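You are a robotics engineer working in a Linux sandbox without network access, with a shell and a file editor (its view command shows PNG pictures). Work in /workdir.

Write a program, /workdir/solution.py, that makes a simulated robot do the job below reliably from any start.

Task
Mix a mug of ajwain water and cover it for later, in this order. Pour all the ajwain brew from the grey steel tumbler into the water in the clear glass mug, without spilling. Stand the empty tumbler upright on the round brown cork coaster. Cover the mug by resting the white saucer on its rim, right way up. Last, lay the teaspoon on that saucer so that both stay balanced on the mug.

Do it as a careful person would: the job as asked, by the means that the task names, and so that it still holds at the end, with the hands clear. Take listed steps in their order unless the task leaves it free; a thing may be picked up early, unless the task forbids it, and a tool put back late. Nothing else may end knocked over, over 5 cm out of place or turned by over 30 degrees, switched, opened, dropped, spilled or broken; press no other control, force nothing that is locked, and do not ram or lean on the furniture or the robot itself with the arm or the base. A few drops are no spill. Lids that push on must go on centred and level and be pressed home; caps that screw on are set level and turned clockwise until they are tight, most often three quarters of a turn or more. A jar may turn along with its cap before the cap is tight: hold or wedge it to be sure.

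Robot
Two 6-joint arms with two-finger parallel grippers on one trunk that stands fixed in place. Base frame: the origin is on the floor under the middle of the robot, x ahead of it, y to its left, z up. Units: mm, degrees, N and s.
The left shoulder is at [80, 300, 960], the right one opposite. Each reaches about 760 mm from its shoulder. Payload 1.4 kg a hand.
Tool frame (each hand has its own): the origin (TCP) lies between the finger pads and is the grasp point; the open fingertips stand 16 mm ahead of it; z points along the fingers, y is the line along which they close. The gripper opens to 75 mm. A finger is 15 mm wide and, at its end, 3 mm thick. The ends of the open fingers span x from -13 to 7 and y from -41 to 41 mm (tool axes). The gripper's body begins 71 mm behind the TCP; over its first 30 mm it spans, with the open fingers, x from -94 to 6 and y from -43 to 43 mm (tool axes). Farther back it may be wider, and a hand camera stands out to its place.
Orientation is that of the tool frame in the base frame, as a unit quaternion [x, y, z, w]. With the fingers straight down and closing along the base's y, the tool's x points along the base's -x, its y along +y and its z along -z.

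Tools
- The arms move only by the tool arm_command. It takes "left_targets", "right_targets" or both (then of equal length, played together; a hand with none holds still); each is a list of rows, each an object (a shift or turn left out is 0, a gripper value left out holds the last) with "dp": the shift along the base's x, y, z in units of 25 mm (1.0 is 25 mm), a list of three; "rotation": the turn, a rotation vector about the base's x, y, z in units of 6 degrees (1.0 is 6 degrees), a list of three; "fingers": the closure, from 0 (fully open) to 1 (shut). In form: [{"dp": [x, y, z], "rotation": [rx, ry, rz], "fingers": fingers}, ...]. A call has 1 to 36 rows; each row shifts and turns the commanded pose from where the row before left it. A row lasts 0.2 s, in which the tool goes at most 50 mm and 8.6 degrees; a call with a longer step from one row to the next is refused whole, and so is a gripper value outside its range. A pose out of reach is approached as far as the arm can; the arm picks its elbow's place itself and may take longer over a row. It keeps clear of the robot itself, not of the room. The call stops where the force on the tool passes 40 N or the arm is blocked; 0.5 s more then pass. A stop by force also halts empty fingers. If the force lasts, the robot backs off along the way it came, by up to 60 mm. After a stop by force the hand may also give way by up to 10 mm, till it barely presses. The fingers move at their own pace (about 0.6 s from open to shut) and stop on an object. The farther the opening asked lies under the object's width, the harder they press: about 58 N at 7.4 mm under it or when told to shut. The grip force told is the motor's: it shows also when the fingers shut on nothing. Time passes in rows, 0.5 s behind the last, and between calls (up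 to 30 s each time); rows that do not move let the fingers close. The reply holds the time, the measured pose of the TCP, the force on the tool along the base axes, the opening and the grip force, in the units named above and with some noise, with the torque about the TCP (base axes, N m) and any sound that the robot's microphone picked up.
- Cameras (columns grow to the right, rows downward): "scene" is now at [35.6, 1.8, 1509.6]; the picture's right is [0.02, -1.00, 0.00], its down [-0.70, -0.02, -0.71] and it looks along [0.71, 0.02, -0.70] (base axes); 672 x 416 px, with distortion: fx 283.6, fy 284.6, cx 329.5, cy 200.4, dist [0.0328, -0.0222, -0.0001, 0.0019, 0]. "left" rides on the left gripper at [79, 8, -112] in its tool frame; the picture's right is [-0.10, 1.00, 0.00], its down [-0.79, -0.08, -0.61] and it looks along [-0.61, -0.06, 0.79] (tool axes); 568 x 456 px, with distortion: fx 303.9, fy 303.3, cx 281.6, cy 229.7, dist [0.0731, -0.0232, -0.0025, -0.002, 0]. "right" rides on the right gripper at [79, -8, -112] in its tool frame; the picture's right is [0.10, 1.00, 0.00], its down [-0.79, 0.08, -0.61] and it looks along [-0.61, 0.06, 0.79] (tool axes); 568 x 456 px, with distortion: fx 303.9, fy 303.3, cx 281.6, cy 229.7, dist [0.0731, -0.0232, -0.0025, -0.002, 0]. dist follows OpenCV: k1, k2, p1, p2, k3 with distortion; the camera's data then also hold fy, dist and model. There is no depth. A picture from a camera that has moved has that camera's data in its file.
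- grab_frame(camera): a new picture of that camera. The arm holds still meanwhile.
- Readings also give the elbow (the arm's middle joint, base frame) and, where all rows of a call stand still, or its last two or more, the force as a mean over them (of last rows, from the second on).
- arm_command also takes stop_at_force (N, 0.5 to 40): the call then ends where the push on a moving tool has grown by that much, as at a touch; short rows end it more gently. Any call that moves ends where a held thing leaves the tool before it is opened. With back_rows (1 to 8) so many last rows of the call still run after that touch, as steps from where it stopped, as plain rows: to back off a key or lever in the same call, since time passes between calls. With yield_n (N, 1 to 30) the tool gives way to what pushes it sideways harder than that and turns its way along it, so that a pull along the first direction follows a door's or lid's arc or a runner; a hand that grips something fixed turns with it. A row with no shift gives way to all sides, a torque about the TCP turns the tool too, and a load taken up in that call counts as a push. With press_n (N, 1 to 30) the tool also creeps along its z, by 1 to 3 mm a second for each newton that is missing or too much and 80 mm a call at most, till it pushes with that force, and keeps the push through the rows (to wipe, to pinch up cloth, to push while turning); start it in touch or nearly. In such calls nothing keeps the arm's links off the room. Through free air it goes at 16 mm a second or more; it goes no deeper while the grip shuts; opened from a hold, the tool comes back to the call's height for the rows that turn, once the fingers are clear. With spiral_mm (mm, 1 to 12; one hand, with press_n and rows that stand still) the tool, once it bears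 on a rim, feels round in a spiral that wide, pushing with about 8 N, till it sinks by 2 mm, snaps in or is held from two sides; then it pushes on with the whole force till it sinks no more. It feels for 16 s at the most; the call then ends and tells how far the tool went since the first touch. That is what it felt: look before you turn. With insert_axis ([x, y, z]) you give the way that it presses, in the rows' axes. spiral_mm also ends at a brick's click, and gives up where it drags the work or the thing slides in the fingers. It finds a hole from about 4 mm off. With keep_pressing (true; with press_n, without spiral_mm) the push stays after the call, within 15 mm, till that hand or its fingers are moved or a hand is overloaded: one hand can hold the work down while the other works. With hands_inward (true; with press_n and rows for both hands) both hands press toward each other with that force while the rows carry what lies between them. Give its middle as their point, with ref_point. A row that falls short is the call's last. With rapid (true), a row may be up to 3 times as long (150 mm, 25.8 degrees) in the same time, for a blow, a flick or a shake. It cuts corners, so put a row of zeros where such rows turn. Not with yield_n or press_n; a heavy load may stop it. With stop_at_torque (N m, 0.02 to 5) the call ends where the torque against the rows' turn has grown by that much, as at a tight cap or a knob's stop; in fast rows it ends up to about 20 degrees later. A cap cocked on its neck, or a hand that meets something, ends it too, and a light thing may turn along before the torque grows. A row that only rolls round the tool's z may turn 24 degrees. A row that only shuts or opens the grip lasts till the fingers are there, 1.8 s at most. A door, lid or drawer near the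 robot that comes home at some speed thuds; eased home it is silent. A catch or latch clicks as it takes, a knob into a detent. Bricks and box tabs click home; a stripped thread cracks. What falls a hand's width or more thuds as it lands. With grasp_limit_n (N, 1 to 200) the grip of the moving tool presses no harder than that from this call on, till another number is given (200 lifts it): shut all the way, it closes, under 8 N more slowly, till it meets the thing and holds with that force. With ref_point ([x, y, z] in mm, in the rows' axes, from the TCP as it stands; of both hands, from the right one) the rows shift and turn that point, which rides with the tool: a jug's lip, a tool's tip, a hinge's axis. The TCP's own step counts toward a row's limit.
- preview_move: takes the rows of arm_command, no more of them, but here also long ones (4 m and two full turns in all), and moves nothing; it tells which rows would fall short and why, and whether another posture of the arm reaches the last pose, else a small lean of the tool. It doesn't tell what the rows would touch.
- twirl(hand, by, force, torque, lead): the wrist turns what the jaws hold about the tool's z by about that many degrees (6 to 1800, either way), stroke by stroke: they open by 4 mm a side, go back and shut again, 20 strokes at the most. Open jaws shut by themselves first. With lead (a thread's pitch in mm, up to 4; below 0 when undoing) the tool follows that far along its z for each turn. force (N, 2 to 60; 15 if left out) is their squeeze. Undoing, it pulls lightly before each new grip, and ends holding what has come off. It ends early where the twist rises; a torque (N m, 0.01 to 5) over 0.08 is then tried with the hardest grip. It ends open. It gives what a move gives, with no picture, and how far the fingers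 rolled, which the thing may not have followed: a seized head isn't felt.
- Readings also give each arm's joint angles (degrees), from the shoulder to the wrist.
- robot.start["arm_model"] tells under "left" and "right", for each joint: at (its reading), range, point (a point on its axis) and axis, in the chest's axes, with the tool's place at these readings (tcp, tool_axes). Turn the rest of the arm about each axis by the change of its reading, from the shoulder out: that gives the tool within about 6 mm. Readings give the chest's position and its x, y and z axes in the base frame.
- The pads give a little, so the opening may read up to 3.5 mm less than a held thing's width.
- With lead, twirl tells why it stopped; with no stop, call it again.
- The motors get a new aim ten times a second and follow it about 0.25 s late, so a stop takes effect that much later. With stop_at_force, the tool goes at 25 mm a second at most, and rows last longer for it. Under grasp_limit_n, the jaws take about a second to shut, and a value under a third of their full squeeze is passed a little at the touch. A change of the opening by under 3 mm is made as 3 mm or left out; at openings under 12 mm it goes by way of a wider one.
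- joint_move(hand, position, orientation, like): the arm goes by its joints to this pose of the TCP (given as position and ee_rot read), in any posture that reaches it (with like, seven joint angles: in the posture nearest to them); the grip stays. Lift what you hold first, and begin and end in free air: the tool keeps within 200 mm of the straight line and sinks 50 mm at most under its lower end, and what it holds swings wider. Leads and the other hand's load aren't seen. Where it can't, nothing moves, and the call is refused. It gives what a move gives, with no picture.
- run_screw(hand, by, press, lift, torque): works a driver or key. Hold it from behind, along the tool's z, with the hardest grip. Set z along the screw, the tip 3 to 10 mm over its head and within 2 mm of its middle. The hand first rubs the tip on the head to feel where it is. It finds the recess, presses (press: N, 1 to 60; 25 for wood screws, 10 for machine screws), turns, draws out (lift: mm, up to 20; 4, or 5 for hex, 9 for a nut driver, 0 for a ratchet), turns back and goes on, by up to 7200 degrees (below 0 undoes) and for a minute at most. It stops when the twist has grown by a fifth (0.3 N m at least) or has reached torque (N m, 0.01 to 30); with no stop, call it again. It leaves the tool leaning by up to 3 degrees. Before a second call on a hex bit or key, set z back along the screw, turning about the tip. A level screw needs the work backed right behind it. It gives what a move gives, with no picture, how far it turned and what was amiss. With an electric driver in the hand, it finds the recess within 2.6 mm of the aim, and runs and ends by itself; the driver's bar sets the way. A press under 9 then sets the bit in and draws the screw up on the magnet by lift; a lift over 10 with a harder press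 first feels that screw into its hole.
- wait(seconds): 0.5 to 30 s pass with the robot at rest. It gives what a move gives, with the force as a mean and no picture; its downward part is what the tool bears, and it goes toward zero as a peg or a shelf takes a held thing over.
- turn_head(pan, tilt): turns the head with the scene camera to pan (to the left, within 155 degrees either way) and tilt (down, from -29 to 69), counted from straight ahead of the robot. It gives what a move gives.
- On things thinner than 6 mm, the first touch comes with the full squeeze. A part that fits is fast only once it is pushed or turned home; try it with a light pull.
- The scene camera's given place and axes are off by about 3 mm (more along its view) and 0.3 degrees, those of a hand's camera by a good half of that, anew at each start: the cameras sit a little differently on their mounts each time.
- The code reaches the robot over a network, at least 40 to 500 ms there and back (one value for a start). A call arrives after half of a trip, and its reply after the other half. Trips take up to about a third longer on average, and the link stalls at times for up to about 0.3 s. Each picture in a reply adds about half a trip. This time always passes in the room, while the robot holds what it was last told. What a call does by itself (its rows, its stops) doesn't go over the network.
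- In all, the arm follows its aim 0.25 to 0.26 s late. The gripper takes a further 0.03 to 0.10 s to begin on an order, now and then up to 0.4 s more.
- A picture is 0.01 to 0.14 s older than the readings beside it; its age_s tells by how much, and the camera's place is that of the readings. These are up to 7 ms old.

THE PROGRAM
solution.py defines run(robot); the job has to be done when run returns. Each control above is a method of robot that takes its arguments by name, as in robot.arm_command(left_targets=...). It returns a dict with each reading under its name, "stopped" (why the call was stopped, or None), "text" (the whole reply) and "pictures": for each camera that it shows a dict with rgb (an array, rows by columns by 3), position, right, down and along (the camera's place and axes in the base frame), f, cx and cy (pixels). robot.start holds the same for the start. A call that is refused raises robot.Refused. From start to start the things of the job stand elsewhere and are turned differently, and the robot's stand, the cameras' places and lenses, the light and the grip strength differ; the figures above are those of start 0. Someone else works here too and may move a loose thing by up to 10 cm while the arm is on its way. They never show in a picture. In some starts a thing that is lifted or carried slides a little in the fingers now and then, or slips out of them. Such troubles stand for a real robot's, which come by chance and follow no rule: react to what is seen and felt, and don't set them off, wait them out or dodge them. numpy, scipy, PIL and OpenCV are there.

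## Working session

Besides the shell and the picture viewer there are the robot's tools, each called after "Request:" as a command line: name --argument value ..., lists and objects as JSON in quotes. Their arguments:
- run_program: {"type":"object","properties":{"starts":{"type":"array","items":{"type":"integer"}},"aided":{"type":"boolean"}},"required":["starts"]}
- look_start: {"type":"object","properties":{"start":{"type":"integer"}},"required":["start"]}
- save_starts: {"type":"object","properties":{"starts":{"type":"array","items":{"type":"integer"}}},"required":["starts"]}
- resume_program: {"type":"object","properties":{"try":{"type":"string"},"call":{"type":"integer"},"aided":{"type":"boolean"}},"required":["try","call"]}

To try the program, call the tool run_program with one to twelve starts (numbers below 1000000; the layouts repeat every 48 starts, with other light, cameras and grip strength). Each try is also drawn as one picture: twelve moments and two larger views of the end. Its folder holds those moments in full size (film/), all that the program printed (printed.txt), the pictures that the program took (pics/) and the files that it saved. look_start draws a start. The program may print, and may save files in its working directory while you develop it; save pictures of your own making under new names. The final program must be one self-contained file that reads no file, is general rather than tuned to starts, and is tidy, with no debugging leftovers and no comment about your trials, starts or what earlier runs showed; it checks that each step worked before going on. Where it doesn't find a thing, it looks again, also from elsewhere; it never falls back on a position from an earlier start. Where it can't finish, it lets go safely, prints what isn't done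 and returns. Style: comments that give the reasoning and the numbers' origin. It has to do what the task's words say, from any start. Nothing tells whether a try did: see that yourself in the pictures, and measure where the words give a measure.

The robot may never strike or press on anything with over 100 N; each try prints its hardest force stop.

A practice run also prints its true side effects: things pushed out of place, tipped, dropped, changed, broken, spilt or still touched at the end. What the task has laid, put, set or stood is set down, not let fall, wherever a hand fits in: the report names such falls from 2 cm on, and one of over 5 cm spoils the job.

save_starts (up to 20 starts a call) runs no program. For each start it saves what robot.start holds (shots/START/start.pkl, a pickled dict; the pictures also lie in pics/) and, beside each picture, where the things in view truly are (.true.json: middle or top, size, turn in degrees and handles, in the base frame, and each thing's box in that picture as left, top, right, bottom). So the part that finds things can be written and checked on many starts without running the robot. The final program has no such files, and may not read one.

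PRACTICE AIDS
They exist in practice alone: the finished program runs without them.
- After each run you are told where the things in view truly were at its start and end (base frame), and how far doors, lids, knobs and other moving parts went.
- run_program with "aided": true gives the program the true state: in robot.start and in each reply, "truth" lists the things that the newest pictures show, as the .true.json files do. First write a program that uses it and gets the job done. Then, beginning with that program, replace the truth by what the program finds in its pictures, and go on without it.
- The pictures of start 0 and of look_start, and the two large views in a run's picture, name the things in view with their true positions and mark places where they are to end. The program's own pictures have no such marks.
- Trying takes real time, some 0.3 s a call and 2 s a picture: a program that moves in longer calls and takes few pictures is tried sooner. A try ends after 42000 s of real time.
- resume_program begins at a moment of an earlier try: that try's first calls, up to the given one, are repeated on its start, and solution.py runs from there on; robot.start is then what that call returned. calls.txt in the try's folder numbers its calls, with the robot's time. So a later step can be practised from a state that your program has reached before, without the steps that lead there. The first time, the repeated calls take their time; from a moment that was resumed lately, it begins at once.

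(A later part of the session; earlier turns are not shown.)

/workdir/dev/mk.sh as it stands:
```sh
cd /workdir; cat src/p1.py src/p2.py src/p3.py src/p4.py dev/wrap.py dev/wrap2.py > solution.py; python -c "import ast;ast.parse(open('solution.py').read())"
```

```bash
cat /tmp/bash_jobs.1000/f89cb9977263/stdout | sed 's/ Done\.//; s/lean /l/g; s/off /o/g; s/ gap / g/g; s/ sl / s/g'; cat /tmp/bash_jobs.1000/f89cb9977263/stderr
```

```text
0 23s 237 56 tum:R0 6 278 -6r [o254 l0 s66 g99] 0 tum:L0 0 [o0 l0 s62 g100] 4 sau:R0 1 14 tea:R15 11 [o0 l4 s9 g100]  x 499(+3) 577(-21) 405(+4)
1 18s 225 21 tum:R0 4 14 [o0 l2 s10 g51] 2 sau:R0 1 43 tea:L21 28 [o0 l14 s10 g52]  x 463(-112) 614(-86) 473(+3)
2 15s 215 6 tum:L0 6 0 [o0 l0 s46 g67] 2 sau:R0 1 23 tea:L6 9 [o10 l4 s15 g100]  x 460(+4) 603(-30) 380(+3)
3 14s 208 14 tum:L0 13 0 [o0 l0 s69 g57] 2 sau:L1 1 60 tea:R6 47 [o10 l8 s10 g85]  x 412(+4) 581(-14) 399(+4)
4 15s 212 14 tum:L0 13 0 [o0 l0 s55 g100] 2 sau:R1 1 34 tea:R6 20 [o0 l0 s8 g100]  x 433(+5) 611(+4) 433(+2)
5 16s 204 4 tum:L0 4 0 [o0 l0 s41 g65] 2 sau:R0 1 9 tea:R15 7 [o0 l4 s34 g80]  x 373(-142) 549(-95) 391(+4)
6 38s 216 63 tum:R0 6 119 119 [o16 l8 s0 g44] 2 sau:R1 1 18 tea:R21 9 [o0 l4 s18 g83]  x 558(-58) 679(-5) 407(-20)
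7 14s 204 11 tum:R0 8 4 [o0 l0 s15 g49] 5 sau:R0 1 36 tea:R6 22 [o10 l0 s12 g96]  x 490(+4) 677(-25) 510(+4)
8 18s 208 4 tum:L0 4 0 [o0 l0 s55 g100] 3 sau:R0 1 54 tea:R10 6 [o0 l4 s41 g100]  x 287(-223) 465(-161) 412(-22)
9 17s 225 14 tum:L0 13 0 [o0 l0 s35 g100] 2 sau:R0 1 22 tea:R12 9 [o10 l4 s13 g100]  x 456(-32) 612(-92) 485(-17)
10 16s 209 8 tum:L0 8 0 [o0 l0 s67 g81] 3 sau:R1 1 10 tea:R15 6 [o2 l4 s49 g100]  x 387(-139) 542(-5) 420(+3)
11 17s 227 8 tum:L0 6 2 [o0 l0 s17 g69] 2 sau:R1 1 17 tea:L12 15 [o0 l0 s14 g100]  x 422(-206) 571(-19) 414(-65)
12 35s 212 13 tum:L0 6 7 [o0 l0 s35 g51] 2 sau:R1 1 10 tea:R15 7 [o0 l4 s32 g39]  x 392(-179) 535(-117) 391(+3)
13 14s 211 63 tum:R1 9 20 [o4 l6 s9 g78] 2 sau:R0 1 48 tea:R21 27 [o0 l14 s15 g100]  x 511(+3) 603(-18) 419(+4)
14 30s 250 61 tum:R0 11 373 -5r [o260 l0 s64 g100] 46 tum:L0 46 [o4 l8 s8 g84] 8 sau:R0 1 25 tea:R21 16 [o0 l8 s19 g95]  x 498(+3) 586(-47) 491(+4)
15 16s 215 4 tum:L0 4 0 [o0 l0 s48 g100] 3 sau:R0 1 9 tea:R15 6 [o2 l4 s41 g100]  x 369(-186) 546(-113) 445(+4)
16 19s 208 6 tum:L0 6 0 [o0 l0 s37 g100] 2 sau:R0 1 46 tea:R6 6 [o0 l4 s54 g100]  x 333(-206) 523(-86) 395(+2)
17 20s 209 5 tum:L0 4 0 [o0 l0 s63 g80] 3 sau:R0 1 15 tea:R21 6 [o2 l4 s63 g82]  x 321(-87) 499(-175) 381(-17)
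18 14s 207 34 tum:L0 35 0 [o0 l0 s61 g100] 4 sau:R1 1 25 tea:R21 17 [o0 l8 s13 g100]  x 490(+5) 636(-6) 430(+4)
19 22s 220 91 tum:L0 92 92 0 [o0 l0 s45 g100] 2 sau:R1 1 73 tea:R6 59 59 [o10 l12 s10 g100]  x 539(-9) 652(-28) 469(+3)
20 16s 210 13 tum:L0 13 0 [o0 l0 s64 g100] 2 sau:R1 1 9 tea:R15 7 [o0 l4 s37 g100]  x 440(-18) 568(+4) 407(-63)
21 17s 211 6 tum:L0 4 1 [o0 l0 s46 g55] 2 sau:R1 1 20 tea:L6 7 [o10 l4 s38 g100]  x 436(-78) 587(-40) 449(-18)
22 32s 260 174 tum:R2 83 83 2 [o0 l0 s23 g69] 2 sau:R1 1 49r tea:L6 inf 0r [o255 l0 s45 g62] 102 tea:R0 64 64 [o10 l12 s7 g100]  x 475(+4) 694(+4) 503(-52)
23 28s 225 13 tum:L0 13 0 [o0 l0 s52 g100] 3 sau:R0 1 90 tea:L21 27 [o10 l14 s13 g100]  x 412(-50) 571(-134) 451(-15)
24 35s 292 7r tum:L0 inf 7r [o450 l0 s50 g40] 222 tum:R2 82 82 inf 6r [o450 l0 s55 g43] 119 tum:L1 89 89 [o16 l8 s4 g100] 2 sau:R1 1 116 tea:R0 64 64 [o10 l12 s8 g100]  x 485(-157) 623(-18) 546(+1
25 43s 265 56 tum:R0 5 854 1r [o331 l0 s50 g83] 272 tum:R2 181 181 [o24 l10 s2 g41] 3 sau:R0 1 32 tea:R6 6 [o0 l4 s56 g100]  x 388(-75) 535(-184) 398(-21)
26 11s 210 13 tum:L0 13 0 [o0 l0 s48 g98] 2 sau:R0 1 26 tea:L21 17 [o0 l8 s14 g100]  x 462(+4) 611(-15) 403(+3)
27 14s 203 6 tum:L0 6 0 [o0 l0 s55 g100] 2 sau:R1 1 12 tea:R12 9 [o10 l4 s13 g100]  x 426(-94) 574(-46) 422(-16)
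28 22s 230 8 tum:L0 6 2 [o0 l0 s16 g100] 2 sau:L0 1 116 tea:L6 9 [o10 l4 s12 g100]  x 402(-89) 523(+2) 458(-34)
29 24s 201 5 tum:L0 5 0 [o0 l0 s44 g65] 2 sau:R0 1 9 tea:R16 7 [o0 l4 s36 g70]  x 366(-93) 530(-83) 375(+3)
30 139s 232 55 tum:L0 0 inf 12r [o289 l0 s53 g83] 542 tum:L3 262 262 [o0 l10 s1 g9] 2 sau:R1 1 34 tea:R21 27 [o10 l14 s11 g60] HANDLE 12 tumbler x 458(-5) 577(-73) 442(+4)
31 21s 241 60 tum:R0 6 152 0r [o231 l0 s43 g62] 0 tum:L0 0 [o0 l0 s38 g100] 3 sau:R1 1 12 tea:R15 9 [o0 l4 s17 g100]  x 495(+3) 509(+4) 376(+3)
32 11s 223 43 tum:L0 42 1 [o0 l0 s29 g63] 3 sau:R0 1 51 tea:R15 32 [o0 l14 s8 g82]  x 468(+4) 644(-41) 485(+3)
33 13s 214 65 tum:L0 65 65 0 [o0 l0 s60 g100] 2 sau:R0 1 78 tea:L21 45 [o8 l14 s7 g99]  x 489(+5) 646(+4) 449(+2)
34 26s 264 54 tum:L0 4 318 12r [o318 l0 s53 g92] 199 tum:L1 169 169 [o20 l10 s1 g29] 4 sau:R0 1 24 tea:L15 7 [o0 l4 s36 g100]  x 411(-121) 570(-72) 414(-12)
35 12s 212 15 tum:L0 15 0 [o0 l0 s64 g100] 2 sau:R0 1 60 tea:L6 47 [o10 l8 s16 g100]  x 475(+4) 659(-16) 426(+3)
36 50s 209 53 tum:L0 13 39 [o0 l4 s17 g43] 2 sau:R1 1 11 tea:R15 9 [o0 l4 s18 g36]  x 441(-15) 613(-77) 408(+4)
37 25s 215 54 tum:L0 7 46 [o4 l8 s9 g51] 2 sau:R1 1 12 tea:R15 7 [o0 l4 s30 g42]  x 403(-2) 592(-61) 395(-18)
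38 11s 206 13 tum:L0 13 0 [o0 l0 s50 g100] 4 sau:R0 1 11 tea:R16 8 [o0 l4 s22 g100]  x 398(-81) 572(-12) 429(+4)
39 12s 209 4 tum:L0 4 0 [o0 l0 s66 g52] 2 sau:R1 1 9 tea:R15 6 [o2 l4 s45 g64]  x 378(-106) 541(-114) 396(+4)
40 66s 238 55 tum:L0 5 378 10r [o292 l0 s42 g86] 187 tum:L1 157 157 [o12 l8 s1 g5] 2 sau:R0 1 66 tea:R21 8 [o0 l4 s28 g60] HANDLE 14 tumbler x 427(-33) 586(-58) 473(-40)
41 14s 208 11 tum:L0 11 0 [o0 l0 s48 g99] 2 sau:R1 1 12 tea:R12 9 [o10 l4 s17 g100]  x 427(-84) 600(-67) 387(+3)
42 15s 211 6 tum:L0 4 0 [o0 l0 s61 g100] 2 sau:R1 1 9 tea:R12 7 [o10 l4 s34 g100]  x 352(-22) 531(-103) 386(-14)
43 22s 195 8 tum:L0 5 3 [o0 l0 s59 g54] 2 sau:R0 1 8 tea:R16 6 [o2 l4 s48 g43]  x 279(-167) 456(-214) 408(+3)
44 16s 230 19 tum:R0 5 14 [o0 l2 s10 g38] 2 sau:L0 1 13 tea:R15 8 [o0 l4 s24 g100]  x 473(-13) 530(+1) 471(+3)
45 12s 223 35 tum:L0 4 30 [o8 l4 s7 g64] 2 sau:R0 1 16 tea:L21 6 [o2 l4 s44 g100]  x 410(-96) 584(-137) 466(+3)
46 52s 204 54 tum:R0 5 66 66 [o0 l4 s9 g33] 2 sau:R0 1 9 tea:R13 8 [o10 l4 s33 g87]  x 383(-153) 534(-111) 392(+3)
47 15s 214 88 tum:L0 89 89 0 [o0 l0 s51 g100] 2 sau:R1 1 67 tea:R6 53 53 [o0 l12 s10 g100]  x 457(+4) 666(-2) 419(+4)

real	12m8.097s
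user	18m44.134s
sys	0m25.083s
```

```bash
cd /workdir; sh dev/mk.sh; cp -r src src_v7
```

```text
(no output)
```

Request:
run_program --starts '[116,11,5,124,22,119,29,31,35,36,38,39]' --aided true

```text
start 116: the program ran to its end; ended at 467 s after 203 calls; force stops 0; side effects: none; picture: runs/036_start116/film.png
truly, at the start (base frame, mm): steel tumbler middle [458.0, 147.0, 957.0], turned -59.0 degrees; glass mug middle [605.0, -111.0, 955.0], turned -87.0 degrees; coaster middle [628.0, 167.0, 913.0], turned 93.0 degrees; saucer middle [564.0, -374.0, 920.0], turned -82.0 degrees; rim of the glass mug top [604.0, -96.0, 1000.0], turned 81.0 degrees; teaspoon middle [470.0, -122.0, 918.0], turned -170.0 degrees; kitchen scale tare button middle [678.0, 359.0, 929.0], slid to -0.0 (shut 0.0, open 2.0); right counter cupboard door middle [424.0, -359.0, 511.0], turned to 0.0 degrees (shut 0.0, open 108.0); top drawer middle [622.0, 540.0, 779.0], slid to 0.0 (shut 0.0, open 475.0)
truly, at the end (base frame, mm): steel tumbler middle [633.0, 167.0, 963.0], turned -51.0 degrees; glass mug middle [605.0, -111.0, 955.0], turned -87.0 degrees; coaster middle [628.0, 167.0, 913.0], turned 93.0 degrees; saucer middle [606.0, -95.0, 1008.0], turned -46.0 degrees; rim of the glass mug top [604.0, -96.0, 1000.0], turned 81.0 degrees; teaspoon middle [596.0, -99.0, 1023.0], turned -155.0 degrees
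truly, parts that move: kitchen scale tare button slides from 0 (shut) to 2 (open) mm: -0 at the start, -0 to -0 on the way, -0 at the end; right counter cupboard door turns from 0 (shut) to 108 (open) degrees: 0 at the start, 0 to 0 on the way, 0 at the end; top drawer slides from 0 (shut) to 475 (open) mm: 0 at the start, 0 to 0 on the way, 0 at the end; grinder dial turns from 0 (shut) to 144 (open) degrees: 0 at the start, 0 to 0 on the way, 0 at the end; kettle switch turns from 0 (shut) to 14 (open) degrees: 0 at the start, 0 to 0 on the way, 0 at the end; kettle lid turns from 0 (shut) to 82 (open) degrees: -0 at the start, -0 to -0 on the way, -0 at the end; narrow unit drawer slides from 0 (shut) to 475 (open) mm: 0 at the start, 0 to 0 on the way, 0 at the end; left counter cupboard door turns from 0 (shut) to 108 (open) degrees: 0 at the start, 0 to 0 on the way, 0 at the end
Trouble: the teaspoon slipped out of the fingers.
Done.

start 11: the program ran to its end; ended at 404 s after 214 calls; force stops 0; side effects: none; picture: runs/036_start11/film.png
truly, at the start (base frame, mm): steel tumbler middle [628.0, 278.0, 957.0], turned -34.0 degrees; glass mug middle [612.0, 4.0, 955.0], turned 7.0 degrees; coaster middle [732.0, 142.0, 913.0], turned -121.0 degrees; saucer middle [590.0, -201.0, 920.0], turned 105.0 degrees; rim of the glass mug top [597.0, 2.0, 1000.0], turned 175.0 degrees; teaspoon middle [479.0, 53.0, 918.0], turned -49.0 degrees; right counter cupboard door middle [424.0, -259.0, 511.0], turned to 0.0 degrees (shut 0.0, open 108.0); kitchen scale tare button middle [678.0, 459.0, 929.0], slid to -0.0 (shut 0.0, open 2.0); left counter cupboard door middle [424.0, 139.0, 511.0], turned to 0.0 degrees (shut 0.0, open 108.0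)
truly, at the end (base frame, mm): steel tumbler middle [735.0, 143.0, 963.0], turned -55.0 degrees; glass mug middle [612.0, 4.0, 955.0], turned 7.0 degrees; coaster middle [732.0, 142.0, 913.0], turned -121.0 degrees; saucer middle [598.0, 2.0, 1008.0], turned 164.0 degrees; rim of the glass mug top [597.0, 2.0, 1000.0], turned 175.0 degrees; teaspoon middle [580.0, 12.0, 1020.0], turned -29.0 degrees
truly, parts that move: right counter cupboard door turns from 0 (shut) to 108 (open) degrees: 0 at the start, 0 to 0 on the way, 0 at the end; kitchen scale tare button slides from 0 (shut) to 2 (open) mm: -0 at the start, -0 to -0 on the way, -0 at the end; left counter cupboard door turns from 0 (shut) to 108 (open) degrees: 0 at the start, 0 to 0 on the way, 0 at the end; grinder dial turns from 0 (shut) to 144 (open) degrees: 0 at the start, 0 to 0 on the way, 0 at the end; kettle switch turns from 0 (shut) to 14 (open) degrees: 0 at the start, 0 to 0 on the way, 0 at the end; kettle lid turns from 0 (shut) to 82 (open) degrees: -0 at the start, -0 to -0 on the way, -0 at the end; top drawer slides from 0 (shut) to 475 (open) mm: 0 at the start, 0 to 0 on the way, 0 at the end; narrow unit drawer slides from 0 (shut) to 475 (open) mm: 0 at the start, 0 to 0 on the way, 0 at the end
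Trouble: the saucer does not sit well on the mug.
Done.

start 5: the program ran to its end; ended at 1579 s after 446 calls; force stops 0; side effects: steel tumbler tipped; picture: runs/036_start5/film.png
truly, at the start (base frame, mm): steel tumbler middle [515.0, 276.0, 957.0], turned -23.0 degrees; glass mug middle [539.0, 17.0, 955.0], turned -169.0 degrees; coaster middle [689.0, 156.0, 913.0], turned -38.0 degrees; saucer middle [644.0, -175.0, 920.0], turned 154.0 degrees; rim of the glass mug top [554.0, 20.0, 1000.0], turned -1.0 degrees; teaspoon middle [387.0, -122.0, 918.0], turned -179.0 degrees; narrow unit drawer middle [574.0, -610.0, 781.0], slid to 0.0 (shut 0.0, open 475.0)
truly, at the end (base frame, mm): steel tumbler middle [672.0, 159.0, 948.0], turned -177.0 degrees; glass mug middle [539.0, 17.0, 955.0], turned -170.0 degrees; coaster middle [697.0, 151.0, 913.0], turned -38.0 degrees; saucer middle [644.0, -175.0, 920.0], turned 154.0 degrees; rim of the glass mug top [554.0, 20.0, 1000.0], turned -2.0 degrees; teaspoon middle [387.0, -122.0, 918.0], turned -179.0 degrees; kitchen scale tare button middle [628.0, 509.0, 929.0], slid to -0.0 (shut 0.0, open 2.0)
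truly, parts that move: narrow unit drawer slides from 0 (shut) to 475 (open) mm: 0 at the start, 0 to 0 on the way, 0 at the end; kitchen scale tare button slides from 0 (shut) to 2 (open) mm: -0 at the start, -0 to -0 on the way, -0 at the end; grinder dial turns from 0 (shut) to 144 (open) degrees: 0 at the start, 0 to 0 on the way, 0 at the end; kettle switch turns from 0 (shut) to 14 (open) degrees: 0 at the start, 0 to 0 on the way, 0 at the end; kettle lid turns from 0 (shut) to 82 (open) degrees: -0 at the start, -0 to -0 on the way, -0 at the end; top drawer slides from 0 (shut) to 475 (open) mm: 0 at the start, 0 to 0 on the way, 0 at the end
Trouble: the tumbler slipped out of the fingers.
Trouble: could not get hold of the tumbler.
Trouble: could not get hold of the tumbler.
Trouble: could not get hold of the tumbler.
Trouble: could not get hold of the tumbler.
Trouble: could not get hold of the tumbler.
Trouble: could not get hold of the tumbler.
Cannot go on: 7 attempts have failed. Not done, or not checked at the end: stand the tumbler on the coaster; cover the mug with the saucer; lay the teaspoon on the saucer

start 124: the program ran to its end; ended at 1068 s after 468 calls; force stops 0; side effects: teaspoon on the floor; teaspoon was dropped, not set down; teaspoon was let fall 95 cm into its place; picture: runs/036_start124/film.png
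truly, at the start (base frame, mm): steel tumbler middle [491.0, 282.0, 957.0], turned 1.0 degrees; glass mug middle [608.0, -33.0, 955.0], turned -29.0 degrees; coaster middle [745.0, 208.0, 913.0], turned -162.0 degrees; saucer middle [521.0, -232.0, 920.0], turned -114.0 degrees; rim of the glass mug top [595.0, -26.0, 1000.0], turned 139.0 degrees; teaspoon middle [492.0, 20.0, 918.0], turned -109.0 degrees; right counter cupboard door middle [424.0, -259.0, 511.0], turned to 0.0 degrees (shut 0.0, open 108.0); kitchen scale tare button middle [678.0, 459.0, 929.0], slid to -0.0 (shut 0.0, open 2.0); left counter cupboard door middle [424.0, 139.0, 511.0], turned to 0.0 degrees (shut 0.0, open 108.0)
truly, at the end (base frame, mm): steel tumbler middle [749.0, 210.0, 963.0], turned -6.0 degrees; glass mug middle [609.0, -32.0, 955.0], turned -27.0 degrees; coaster middle [745.0, 208.0, 913.0], turned -162.0 degrees; saucer middle [648.0, -129.0, 920.0], turned -115.0 degrees; rim of the glass mug top [596.0, -25.0, 1000.0], turned 141.0 degrees; teaspoon middle [340.0, -410.0, 8.0], turned 156.0 degrees
truly, parts that move: right counter cupboard door turns from 0 (shut) to 108 (open) degrees: 0 at the start, 0 to 0 on the way, 0 at the end; kitchen scale tare button slides from 0 (shut) to 2 (open) mm: -0 at the start, -0 to -0 on the way, -0 at the end; left counter cupboard door turns from 0 (shut) to 108 (open) degrees: 0 at the start, 0 to 0 on the way, 0 at the end; grinder dial turns from 0 (shut) to 144 (open) degrees: 0 at the start, 0 to 0 on the way, 0 at the end; kettle switch turns from 0 (shut) to 14 (open) degrees: 0 at the start, 0 to 0 on the way, 0 at the end; kettle lid turns from 0 (shut) to 82 (open) degrees: -0 at the start, -0 to -0 on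 the way, -0 at the end; top drawer slides from 0 (shut) to 475 (open) mm: 0 at the start, 0 to 0 on the way, 0 at the end; second drawer slides from 0 (shut) to 475 (open) mm: 0 at the start, 0 to 0 on the way, 0 at the end
Trouble: the teaspoon slipped out of the fingers.
Trouble: cannot find the teaspoon.
Trouble: cannot find the teaspoon.
Trouble: cannot find the teaspoon.
Trouble: cannot find the teaspoon.
Trouble: cannot find the teaspoon.
Trouble: cannot find the teaspoon.
Cannot go on: 7 attempts have failed. Not done, or not checked at the end: lay the teaspoon on the saucer; stand the tumbler on the coaster; cover the mug with the saucer

start 22: the program ran to its end; ended at 522 s after 245 calls; force stops 0; side effects: none; picture: runs/036_start22/film.png
truly, at the start (base frame, mm): steel tumbler middle [471.0, 80.0, 957.0], turned -144.0 degrees; glass mug middle [758.0, -50.0, 955.0], turned 50.0 degrees; coaster middle [609.0, 133.0, 913.0], turned -137.0 degrees; saucer middle [690.0, -306.0, 920.0], turned -82.0 degrees; rim of the glass mug top [748.0, -61.0, 1000.0], turned -142.0 degrees; teaspoon middle [555.0, -112.0, 918.0], turned -82.0 degrees; kitchen scale tare button middle [678.0, 409.0, 929.0], slid to -0.0 (shut 0.0, open 2.0); right counter cupboard door middle [424.0, -309.0, 511.0], turned to 0.0 degrees (shut 0.0, open 108.0); top drawer middle [622.0, 590.0, 779.0], slid to 0.0 (shut 0.0, open 475.0); left counter cupboard door middle [424.0, 89.0, 511.0], turned to 0.0 degrees (shut 0.0, open 108.0)
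truly, at the end (base frame, mm): steel tumbler middle [607.0, 133.0, 963.0], turned -143.0 degrees; glass mug middle [758.0, -50.0, 955.0], turned 50.0 degrees; coaster middle [609.0, 133.0, 913.0], turned -137.0 degrees; saucer middle [751.0, -60.0, 1008.0], turned -61.0 degrees; rim of the glass mug top [748.0, -61.0, 1000.0], turned -142.0 degrees; teaspoon middle [721.0, -71.0, 1018.0], turned 19.0 degrees
truly, parts that move: kitchen scale tare button slides from 0 (shut) to 2 (open) mm: -0 at the start, -0 to -0 on the way, -0 at the end; right counter cupboard door turns from 0 (shut) to 108 (open) degrees: 0 at the start, 0 to 0 on the way, 0 at the end; top drawer slides from 0 (shut) to 475 (open) mm: 0 at the start, 0 to 0 on the way, 0 at the end; left counter cupboard door turns from 0 (shut) to 108 (open) degrees: 0 at the start, 0 to 0 on the way, 0 at the end; grinder dial turns from 0 (shut) to 144 (open) degrees: 0 at the start, 0 to 0 on the way, 0 at the end; kettle switch turns from 0 (shut) to 14 (open) degrees: 0 at the start, 0 to 0 on the way, 0 at the end; kettle lid turns from 0 (shut) to 82 (open) degrees: -0 at the start, -0 to -0 on the way, -0 at the end; narrow unit drawer slides from 0 (shut) to 475 (open) mm: 0 at the start, 0 to 0 on the way, 0 at the end
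Done.

start 119: the program ran to its end; ended at 347 s after 172 calls; force stops 0; side effects: none; picture: runs/036_start119/film.png
truly, at the start (base frame, mm): steel tumbler middle [462.0, 114.0, 957.0], turned 114.0 degrees; glass mug middle [590.0, -143.0, 955.0], turned -31.0 degrees; coaster middle [664.0, 170.0, 913.0], turned 89.0 degrees; saucer middle [705.0, -301.0, 920.0], turned 95.0 degrees; rim of the glass mug top [577.0, -135.0, 1000.0], turned 137.0 degrees; teaspoon middle [466.0, -86.0, 918.0], turned 84.0 degrees; kitchen scale tare button middle [678.0, 359.0, 929.0], slid to -0.0 (shut 0.0, open 2.0); right counter cupboard door middle [424.0, -359.0, 511.0], turned to 0.0 degrees (shut 0.0, open 108.0); top drawer middle [622.0, 540.0, 779.0], slid to 0.0 (shut 0.0, open 475.0)
truly, at the end (base frame, mm): steel tumbler middle [668.0, 169.0, 963.0], turned 141.0 degrees; glass mug middle [590.0, -143.0, 955.0], turned -31.0 degrees; coaster middle [664.0, 170.0, 913.0], turned 88.0 degrees; saucer middle [578.0, -136.0, 1008.0], turned 103.0 degrees; rim of the glass mug top [577.0, -135.0, 1000.0], turned 137.0 degrees; teaspoon middle [586.0, -144.0, 1021.0], turned 140.0 degrees
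truly, parts that move: kitchen scale tare button slides from 0 (shut) to 2 (open) mm: -0 at the start, -0 to -0 on the way, -0 at the end; right counter cupboard door turns from 0 (shut) to 108 (open) degrees: 0 at the start, 0 to 0 on the way, 0 at the end; top drawer slides from 0 (shut) to 475 (open) mm: 0 at the start, 0 to 0 on the way, 0 at the end; grinder dial turns from 0 (shut) to 144 (open) degrees: 0 at the start, 0 to 0 on the way, 0 at the end; kettle switch turns from 0 (shut) to 14 (open) degrees: 0 at the start, 0 to 0 on the way, 0 at the end; left counter cupboard door turns from 0 (shut) to 108 (open) degrees: 0 at the start, 0 to 0 on the way, 0 at the end; kettle lid turns from 0 (shut) to 82 (open) degrees: -0 at the start, -0 to -0 on the way, -0 at the end
Done.

start 29: the program ran to its end; ended at 441 s after 190 calls; force stops 0; side effects: none; picture: runs/036_start29/film.png
truly, at the start (base frame, mm): steel tumbler middle [459.0, 232.0, 957.0], turned -39.0 degrees; glass mug middle [531.0, -87.0, 955.0], turned -106.0 degrees; coaster middle [650.0, 59.0, 913.0], turned -169.0 degrees; saucer middle [613.0, -296.0, 920.0], turned 64.0 degrees; rim of the glass mug top [535.0, -73.0, 1000.0], turned 62.0 degrees; teaspoon middle [372.0, -217.0, 918.0], turned -100.0 degrees; kitchen scale tare button middle [628.0, 409.0, 929.0], slid to -0.0 (shut 0.0, open 2.0)
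truly, at the end (base frame, mm): steel tumbler middle [651.0, 58.0, 963.0], turned -58.0 degrees; glass mug middle [531.0, -87.0, 955.0], turned -106.0 degrees; coaster middle [650.0, 59.0, 913.0], turned -169.0 degrees; saucer middle [536.0, -73.0, 1008.0], turned 83.0 degrees; rim of the glass mug top [535.0, -73.0, 1000.0], turned 62.0 degrees; teaspoon middle [539.0, -71.0, 1022.0], turned -156.0 degrees; kitchen scale tare button middle [628.0, 409.0, 929.0], slid to -0.0 (shut 0.0, open 2.0)
truly, parts that move: kitchen scale tare button slides from 0 (shut) to 2 (open) mm: -0 at the start, -0 to -0 on the way, -0 at the end; grinder dial turns from 0 (shut) to 144 (open) degrees: 0 at the start, 0 to 0 on the way, 0 at the end; kettle switch turns from 0 (shut) to 14 (open) degrees: 0 at the start, 0 to 0 on the way, 0 at the end; kettle lid turns from 0 (shut) to 82 (open) degrees: -0 at the start, -0 to -0 on the way, -0 at the end; top drawer slides from 0 (shut) to 475 (open) mm: 0 at the start, 0 to 0 on the way, 0 at the end; second drawer slides from 0 (shut) to 475 (open) mm: 0 at the start, 0 to 0 on the way, 0 at the end; narrow unit drawer slides from 0 (shut) to 475 (open) mm: 0 at the start, 0 to 0 on the way, 0 at the end; right counter cupboard door turns from 0 (shut) to 108 (open) degrees: 0 at the start, 0 to 0 on the way, 0 at the end
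Trouble: the teaspoon slipped out of the fingers.
Done.

start 31: the program ran to its end; ended at 421 s after 224 calls; force stops 0; side effects: none; picture: runs/036_start31/film.png
truly, at the start (base frame, mm): steel tumbler middle [492.0, 38.0, 957.0], turned -43.0 degrees; glass mug middle [681.0, -162.0, 955.0], turned 11.0 degrees; coaster middle [690.0, 132.0, 913.0], turned -161.0 degrees; saucer middle [505.0, -378.0, 920.0], turned 70.0 degrees; rim of the glass mug top [666.0, -165.0, 1000.0], turned 179.0 degrees; teaspoon middle [373.0, -126.0, 918.0], turned -93.0 degrees; kitchen scale tare button middle [628.0, 309.0, 929.0], slid to -0.0 (shut 0.0, open 2.0); top drawer middle [572.0, 490.0, 779.0], slid to 0.0 (shut 0.0, open 475.0); kitchen scale middle [710.0, 370.0, 919.0], turned -86.0 degrees
truly, at the end (base frame, mm): steel tumbler middle [695.0, 133.0, 963.0], turned 36.0 degrees; glass mug middle [681.0, -162.0, 955.0], turned 11.0 degrees; coaster middle [690.0, 132.0, 913.0], turned -161.0 degrees; saucer middle [666.0, -164.0, 1008.0], turned 92.0 degrees; rim of the glass mug top [666.0, -165.0, 1000.0], turned 179.0 degrees; teaspoon middle [672.0, -164.0, 1022.0], turned -167.0 degrees; top drawer middle [572.0, 490.0, 779.0], slid to 0.0 (shut 0.0, open 475.0)
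truly, parts that move: kitchen scale tare button slides from 0 (shut) to 2 (open) mm: -0 at the start, -0 to -0 on the way, -0 at the end; top drawer slides from 0 (shut) to 475 (open) mm: 0 at the start, 0 to 0 on the way, 0 at the end; grinder dial turns from 0 (shut) to 144 (open) degrees: 0 at the start, 0 to 0 on the way, 0 at the end; kettle switch turns from 0 (shut) to 14 (open) degrees: 0 at the start, 0 to 0 on the way, 0 at the end; kettle lid turns from 0 (shut) to 82 (open) degrees: -0 at the start, -0 to -0 on the way, -0 at the end; timer dial turns from 0 (shut) to 355 (open) degrees: 0 at the start, 0 to 0 on the way, 0 at the end; second drawer slides from 0 (shut) to 475 (open) mm: 0 at the start, 0 to 0 on the way, 0 at the end; right counter cupboard door turns from 0 (shut) to 108 (open) degrees: 0 at the start, 0 to 0 on the way, 0 at the end
Trouble: the right arm does not reach that far.
Done.

start 35: the program ran to its end; ended at 396 s after 173 calls; force stops 0; side effects: none; picture: runs/036_start35/film.png
truly, at the start (base frame, mm): steel tumbler middle [471.0, 94.0, 957.0], turned -27.0 degrees; glass mug middle [701.0, 37.0, 955.0], turned -1.0 degrees; coaster middle [644.0, 289.0, 913.0], turned 118.0 degrees; saucer middle [675.0, -177.0, 920.0], turned 87.0 degrees; rim of the glass mug top [686.0, 37.0, 1000.0], turned 167.0 degrees; teaspoon middle [423.0, -104.0, 918.0], turned -64.0 degrees; narrow unit drawer middle [574.0, -610.0, 781.0], slid to 0.0 (shut 0.0, open 475.0)
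truly, at the end (base frame, mm): steel tumbler middle [647.0, 291.0, 963.0], turned -2.0 degrees; glass mug middle [701.0, 37.0, 955.0], turned -1.0 degrees; coaster middle [644.0, 289.0, 913.0], turned 118.0 degrees; saucer middle [689.0, 35.0, 1008.0], turned 101.0 degrees; rim of the glass mug top [686.0, 37.0, 1000.0], turned 167.0 degrees; teaspoon middle [660.0, 47.0, 1017.0], turned -24.0 degrees; kitchen scale tare button middle [628.0, 509.0, 929.0], slid to -0.0 (shut 0.0, open 2.0)
truly, parts that move: narrow unit drawer slides from 0 (shut) to 475 (open) mm: 0 at the start, 0 to 0 on the way, 0 at the end; kitchen scale tare button slides from 0 (shut) to 2 (open) mm: -0 at the start, -0 to -0 on the way, -0 at the end; grinder dial turns from 0 (shut) to 144 (open) degrees: 0 at the start, 0 to 0 on the way, 0 at the end; kettle switch turns from 0 (shut) to 14 (open) degrees: 0 at the start, 0 to 0 on the way, 0 at the end; kettle lid turns from 0 (shut) to 82 (open) degrees: -0 at the start, -0 to -0 on the way, -0 at the end; top drawer slides from 0 (shut) to 475 (open) mm: 0 at the start, 0 to 0 on the way, 0 at the end; timer dial turns from 0 (shut) to 355 (open) degrees: 0 at the start, 0 to 0 on the way, 0 at the end; induction plate heat dial turns from 210 (shut) to 0 (open) degrees: 210 at the start, 210 to 210 on the way, 210 at the end
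Done.

start 36: the program ran to its end; ended at 396 s after 192 calls; force stops 0; side effects: none; picture: runs/036_start36/film.png
truly, at the start (base frame, mm): steel tumbler middle [456.0, 236.0, 957.0], turned -174.0 degrees; glass mug middle [634.0, -38.0, 955.0], turned -3.0 degrees; coaster middle [662.0, 72.0, 913.0], turned 86.0 degrees; saucer middle [690.0, -256.0, 920.0], turned -75.0 degrees; rim of the glass mug top [619.0, -37.0, 1000.0], turned 165.0 degrees; teaspoon middle [404.0, -108.0, 918.0], turned 175.0 degrees; kitchen scale tare button middle [628.0, 409.0, 929.0], slid to -0.0 (shut 0.0, open 2.0)
truly, at the end (base frame, mm): steel tumbler middle [664.0, 76.0, 963.0], turned 143.0 degrees; glass mug middle [634.0, -38.0, 955.0], turned -4.0 degrees; coaster middle [662.0, 72.0, 913.0], turned 86.0 degrees; saucer middle [620.0, -37.0, 1008.0], turned -56.0 degrees; rim of the glass mug top [619.0, -37.0, 1000.0], turned 164.0 degrees; teaspoon middle [607.0, -42.0, 1022.0], turned -155.0 degrees; kitchen scale tare button middle [628.0, 409.0, 929.0], slid to -0.0 (shut 0.0, open 2.0)
truly, parts that move: kitchen scale tare button slides from 0 (shut) to 2 (open) mm: -0 at the start, -0 to -0 on the way, -0 at the end; grinder dial turns from 0 (shut) to 144 (open) degrees: 0 at the start, 0 to 0 on the way, 0 at the end; kettle switch turns from 0 (shut) to 14 (open) degrees: 0 at the start, 0 to 0 on the way, 0 at the end; top drawer slides from 0 (shut) to 475 (open) mm: 0 at the start, 0 to 0 on the way, 0 at the end; kettle lid turns from 0 (shut) to 82 (open) degrees: -0 at the start, -0 to -0 on the way, -0 at the end
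Trouble: the teaspoon slipped out of the fingers.
Done.

start 38: the program ran to its end; ended at 315 s after 169 calls; force stops 0; side effects: none; picture: runs/036_start38/film.png
truly, at the start (base frame, mm): steel tumbler middle [479.0, 232.0, 957.0], turned 77.0 degrees; glass mug middle [582.0, -82.0, 955.0], turned 76.0 degrees; coaster middle [671.0, 174.0, 913.0], turned 166.0 degrees; saucer middle [584.0, -331.0, 920.0], turned -75.0 degrees; rim of the glass mug top [578.0, -97.0, 1000.0], turned -116.0 degrees; teaspoon middle [425.0, -255.0, 918.0], turned 116.0 degrees; kitchen scale tare button middle [628.0, 409.0, 929.0], slid to -0.0 (shut 0.0, open 2.0)
truly, at the end (base frame, mm): steel tumbler middle [677.0, 173.0, 963.0], turned 75.0 degrees; glass mug middle [582.0, -82.0, 955.0], turned 76.0 degrees; coaster middle [671.0, 174.0, 913.0], turned 166.0 degrees; saucer middle [578.0, -97.0, 1008.0], turned -77.0 degrees; rim of the glass mug top [578.0, -97.0, 1000.0], turned -116.0 degrees; teaspoon middle [569.0, -99.0, 1023.0], turned -158.0 degrees; kitchen scale tare button middle [628.0, 409.0, 929.0], slid to -0.0 (shut 0.0, open 2.0)
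truly, parts that move: kitchen scale tare button slides from 0 (shut) to 2 (open) mm: -0 at the start, -0 to -0 on the way, -0 at the end; grinder dial turns from 0 (shut) to 144 (open) degrees: 0 at the start, 0 to 0 on the way, 0 at the end; kettle switch turns from 0 (shut) to 14 (open) degrees: 0 at the start, 0 to 0 on the way, 0 at the end; kettle lid turns from 0 (shut) to 82 (open) degrees: -0 at the start, -0 to -0 on the way, -0 at the end; top drawer slides from 0 (shut) to 475 (open) mm: 0 at the start, 0 to 0 on the way, 0 at the end; narrow unit drawer slides from 0 (shut) to 475 (open) mm: 0 at the start, 0 to 0 on the way, 0 at the end; right counter cupboard door turns from 0 (shut) to 108 (open) degrees: 0 at the start, 0 to 0 on the way, 0 at the end
Done.

start 39: the program ran to its end; ended at 346 s after 171 calls; force stops 0; side effects: none; picture: runs/036_start39/film.png
truly, at the start (base frame, mm): steel tumbler middle [484.0, 248.0, 957.0], turned 49.0 degrees; glass mug middle [557.0, -36.0, 955.0], turned -44.0 degrees; coaster middle [552.0, 106.0, 913.0], turned 76.0 degrees; saucer middle [655.0, -277.0, 920.0], turned 159.0 degrees; rim of the glass mug top [546.0, -26.0, 1000.0], turned 124.0 degrees; teaspoon middle [392.0, -136.0, 918.0], turned -117.0 degrees
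truly, at the end (base frame, mm): steel tumbler middle [555.0, 105.0, 963.0], turned 37.0 degrees; glass mug middle [557.0, -36.0, 955.0], turned -44.0 degrees; coaster middle [552.0, 106.0, 913.0], turned 76.0 degrees; saucer middle [547.0, -26.0, 1008.0], turned -175.0 degrees; rim of the glass mug top [546.0, -26.0, 1000.0], turned 124.0 degrees; teaspoon middle [548.0, -26.0, 1022.0], turned -151.0 degrees
truly, parts that move: grinder dial turns from 0 (shut) to 144 (open) degrees: 0 at the start, 0 to 0 on the way, 0 at the end; kettle switch turns from 0 (shut) to 14 (open) degrees: 0 at the start, 0 to 0 on the way, 0 at the end; kitchen scale tare button slides from 0 (shut) to 2 (open) mm: -0 at the start, -0 to -0 on the way, -0 at the end; top drawer slides from 0 (shut) to 475 (open) mm: 0 at the start, 0 to 0 on the way, 0 at the end; kettle lid turns from 0 (shut) to 82 (open) degrees: -0 at the start, -0 to -0 on the way, -0 at the end; right counter cupboard door turns from 0 (shut) to 108 (open) degrees: 0 at the start, 0 to 0 on the way, 0 at the end
Done.
```

```bash
cd /workdir/runs; for r in 124 116 29 36; do echo == $r; grep -B12 -A3 "Trouble: the teaspoon slipped" 036_start$r/dev.txt | grep -v "^     #.*\(scene\|left \|right\)" | cut -c1-215; done
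```

```text
== 124
 494 #228 line    r err [ 0.3  2.2  3.1  0.3 -0.4 -0. ] w 30.3 | est [522.2  85.  917. ] 0 yaw -116 | true [526  87 918] tilt 13 yaw -119.0
 496 #230 settle  r err [-0.9 -0.6 -1.7 -0.1  0.4 -0.1] w 30.3 | est [522.2  85.  917. ] 0 yaw -116 | true [526  87 918] tilt 13 yaw -119.0
 497 #232 line    r err [-0.3  0.7  1.   0.3 -0.2  0. ] w 30.3 | est [522.2  85.  917. ] 0 yaw -116 | true [526  87 918] tilt 13 yaw -119.0
 499 #234 jaws0   r  w 7.7 | est [522.2  85.  917. ] 0 yaw -116 | true [519  92 918] tilt 11 yaw -131.0
 502 #236 line    r err [ 0.5 -1.1 -0.1  0.   0.  -0. ] w 7.7 | est [515.5  89.3 944.9] 0 yaw -128 | true [519  91 947] tilt 11 yaw -131.0
fetch teaspoon 16.10402695984791 0 False
   [248] arm_command stopped=stopped in row 23 (right hand): the held thing left the tool; the commanded pose is now the measured one 
Trouble: the teaspoon slipped out of the fingers.
 543 #251 line    r err [-1.6  0.3  2.2 -0.3 -0.4  0. ] w 29.9 | est [ 322.8 -421.4  917. ] 0 yaw 155 | true [ 340 -410    8] tilt 13 yaw 156.0
== 116
PICK teaspoon right 15
 361 #146 line    r err [-0.4  0.2 -0.6 -0.   0.1  0.2] w 30.4 | est [ 468.3 -121.2  917. ] 0 yaw -169 | true [ 470 -122  918] tilt 0 yaw -170.0
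 361 #147 settle  r err [-0.4  0.2 -0.6 -0.   0.1  0.2] w 30.4 | est [ 468.3 -121.2  917. ] 0 yaw -169 | true [ 470 -122  918] tilt 0 yaw -170.0
 364 #149 line    r err [-0.   0.8  1.6  0.1 -0.5  0.1] w 30.4 | est [ 468.3 -121.2  917. ] 0 yaw -169 | true [ 470 -122  918] tilt 0 yaw -170.0
 368 #151 jaws0   r  w 5.7 | est [ 468.3 -121.2  917. ] 0 yaw -169 | true [ 470 -121  918] tilt 1 yaw -169.0
 371 #153 line    r err [ 1.2  0.3  0.9  0.   0.  -0.1] w 5.7 | est [ 470.  -119.9  946.3] 1 yaw -169 | true [ 471 -121  948] tilt 1 yaw -169.0
fetch teaspoon 6.482323302403906 0 False
   [155] arm_command stopped=stopped in row 7 (right hand): the held thing left the tool; the commanded pose is now the measured one 
Trouble: the teaspoon slipped out of the fingers.
 378 #157 jaws30  r  w 29.6 | est [ 441.6 -131.9  917. ] 0 yaw -169 | true [ 470 -122  918] tilt 18 yaw -168.0
 383 #159 line    r err [-0.2  1.   1.6 -0.1 -0.1  0.4] w 29.6 | est [ 441.6 -131.9  917. ] 0 yaw -169 | true [ 470 -122  918] tilt 18 yaw -168.0
== 29
fetch teaspoon 8.803922870364978 6.76713289906114 False
PICK teaspoon right 16
 336 #135 line    r err [ 0.4 -0.5 -0.3 -0.1  0.  -0.4] w 30.6 | est [ 366.3 -218.8  917. ] 0 yaw -98 | true [ 372 -217  918] tilt 0 yaw -100.0
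 336 #136 settle  r err [ 0.4 -0.5 -0.3 -0.1  0.  -0.4] w 30.6 | est [ 366.3 -218.8  917. ] 0 yaw -98 | true [ 372 -217  918] tilt 0 yaw -100.0
 339 #138 line    r err [ 0.3 -0.1  2.4  0.4 -0.2  0.1] w 30.6 | est [ 366.3 -218.8  917. ] 0 yaw -98 | true [ 372 -217  918] tilt 0 yaw -100.0
 343 #140 jaws0   r  w 5.1 | est [ 366.3 -218.8  917. ] 0 yaw -98 | true [ 371 -216  918] tilt 8 yaw -98.0
   [141] arm_command stopped=stopped in row 8 (right hand): the held thing left the tool; the commanded pose is now the measured one 
Trouble: the teaspoon slipped out of the fingers.
 348 #143 jaws30  r  w 30.0 | est [ 362.5 -217.8  917. ] 0 yaw -98 | true [ 380 -213  918] tilt 13 yaw -102.0
 353 #145 line    r err [ 0.3 -0.9 -1.3 -0.3  0.6 -0.2] w 30.0 | est [ 362.5 -217.8  917. ] 0 yaw -98 | true [ 380 -213  918] tilt 13 yaw -102.0
== 36
fetch teaspoon 10.510984870272893 10.510984870272893 False
PICK teaspoon right 15
 314 #135 line    r err [-0.7 -0.2  1.2  0.  -0.2  0.2] w 30.6 | est [ 411.1 -109.3  917. ] 0 yaw 176 | true [ 404 -108  918] tilt 0 yaw 175.0
 314 #136 settle  r err [-0.7 -0.2  1.2  0.  -0.2  0.2] w 30.6 | est [ 411.1 -109.3  917. ] 0 yaw 176 | true [ 404 -108  918] tilt 0 yaw 175.0
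 316 #138 line    r err [-0.1 -1.3  3.4 -0.2 -0.8 -0.2] w 30.6 | est [ 411.1 -109.3  917. ] 0 yaw 176 | true [ 404 -108  918] tilt 0 yaw 175.0
 318 #140 jaws0   r  w 6.2 | est [ 411.1 -109.3  917. ] 0 yaw 176 | true [ 405 -108  918] tilt 1 yaw 175.0
   [141] arm_command stopped=stopped in row 9 (right hand): the held thing left the tool; the commanded pose is now the measured one 
Trouble: the teaspoon slipped out of the fingers.
 323 #143 jaws30  r  w 30.1 | est [ 412.1 -107.8  917. ] 0 yaw 176 | true [ 412 -105  918] tilt 18 yaw 177.0
 326 #145 line    r err [-0.1  0.3  2.2 -0.2 -0.1  0.1] w 30.1 | est [ 412.1 -107.8  917. ] 0 yaw 176 | true [ 412 -105  918] tilt 18 yaw 177.0
```

```bash
cd /workdir/runs; grep -B22 -A22 "Trouble: the tumbler slipped" 036_start5/dev.txt | cut -c1-200
```

```text
     #33 left  coa+ tum+ mug+
     #35 scene sau+ coa+ mug+ tea+  find-tum?
     #36 left  coa+ tum+
  92 #39 line    l err [ 0.8 -0.  -0.3 -0.1  0.2  0.1] w 75.0 | est [509.8 270.7 956.5] 0 | true [515 276 957] tilt 0 yaw -23.0
  92 #40 settle  l err [ 0.8 -0.  -0.3 -0.1  0.2  0.1] w 75.0 | est [509.8 270.7 956.5] 0 | true [515 276 957] tilt 0 yaw -23.0
  94 #42 jaws0   l  w 63.9 | est [509.8 270.7 956.5] 0 | true [520 276 958] tilt 4 yaw -17.0
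  97 #44 line    l err [ 1.   0.4  3.1 -0.1 -0.4  0.1] w 62.1 | est [511.9 270.8 988.7] 0 | true [522 276 992] tilt 5 yaw -16.0
     #45 grip  tum w62.1 [-5. -0. -2.  0.  4. -1.] d8 h28 p24 lean 3
fetch tumbler 6.398532681475135 0 False
     #47 grip  tum w63.9 [19. -0. 15.  0. 10.  1.] d-1 h53 p15 lean 9
     #48 scene sau+ coa+ mug+ tea+
     #49 left  sau- tum+ mug+ d[ 7.4 -0.6  7.1  0.1  9.6  0.6]
 113 #51 line    l err [-0.6 -0.8  2.4 -0.2 -0.3 -0.2] w 63.9 | est [378.7 -15.9 997. ] 0 | true [386 -11 996] tilt 2 yaw -43.0
water -0.09 -0.20
     #54 grip  tum w63.9 [ 1. -1.  4.  0.  1. -0.] d-4 h55 p14 lean 45
     #56 grip  tum w63.9 [ 1.  0.  0. -0. -0. -0.] d-4 h56 p14 lean 60
     #58 grip  tum w63.6 [-0.  0. -0. -0. -0. -0.] d-4 h56 p14 lean 83
     #60 grip  tum w63.6 [ 1. -0. -1. -0. -1.  0.] d-4 h56 p15 lean 105
     #66 grip  tum w62.4 [-3.  0.  2. -0.  3.  1.] d-6 h54 p12 lean 4
water -0.10 -0.42
fetch tumbler 5.6 0 False
   [68] arm_command stopped=stopped in row 28 (left hand): the held thing left the tool; the commanded pose is now the measured one 
Trouble: the tumbler slipped out of the fingers.
 178 #71 line    l err [-0.7  1.1 -4.   0.   0.4 -0. ] w 30.6 | est [615.3 165.7 956.5] 0 | true [672 159 948] tilt 83 yaw -177.0
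     #73 scene sau+ coa- find-coa? tum- find-tum=[-28.1 -45.1] mug+ tea+ MOVED coaster [ 8. -5.  0.]
fetch tumbler 46.162632804440285 0.0 False
PICK tumbler left 0
     #76 scene sau+ tum+ mug+ tea+
     #77 left  sau+ coa- tum- find-tum=[ 101.7 -114. ] mug-
fetch tumbler 370.04553853929605 0.0 False
PICK tumbler left 3
     #80 scene sau+ mug+ tea+  find-tum?
     #81 left  sau+ tum- find-tum?
     #83 right coa- tum- find-tum?
     #88 scene sau+ coa- find-coa? tum- find-tum=[-101.1  113.6] mug+ tea+
fetch tumbler 46.69850752665866 0.0 False
PICK tumbler left 0
     #91 scene sau+ tum+ mug+ tea+
     #92 left  sau+ coa- tum- find-tum=[ 102.4 -113.8] mug-
fetch tumbler 369.9154483763512 0.0 False
PICK tumbler left 3
     #95 scene sau+ mug+ tea+  find-tum?
     #96 left  sau+ tum- find-tum?
     #98 right coa- tum- find-tum?
     #103 scene sau+ coa- find-coa? tum- find-tum=[-102.1  113.6] mug+ tea+
```

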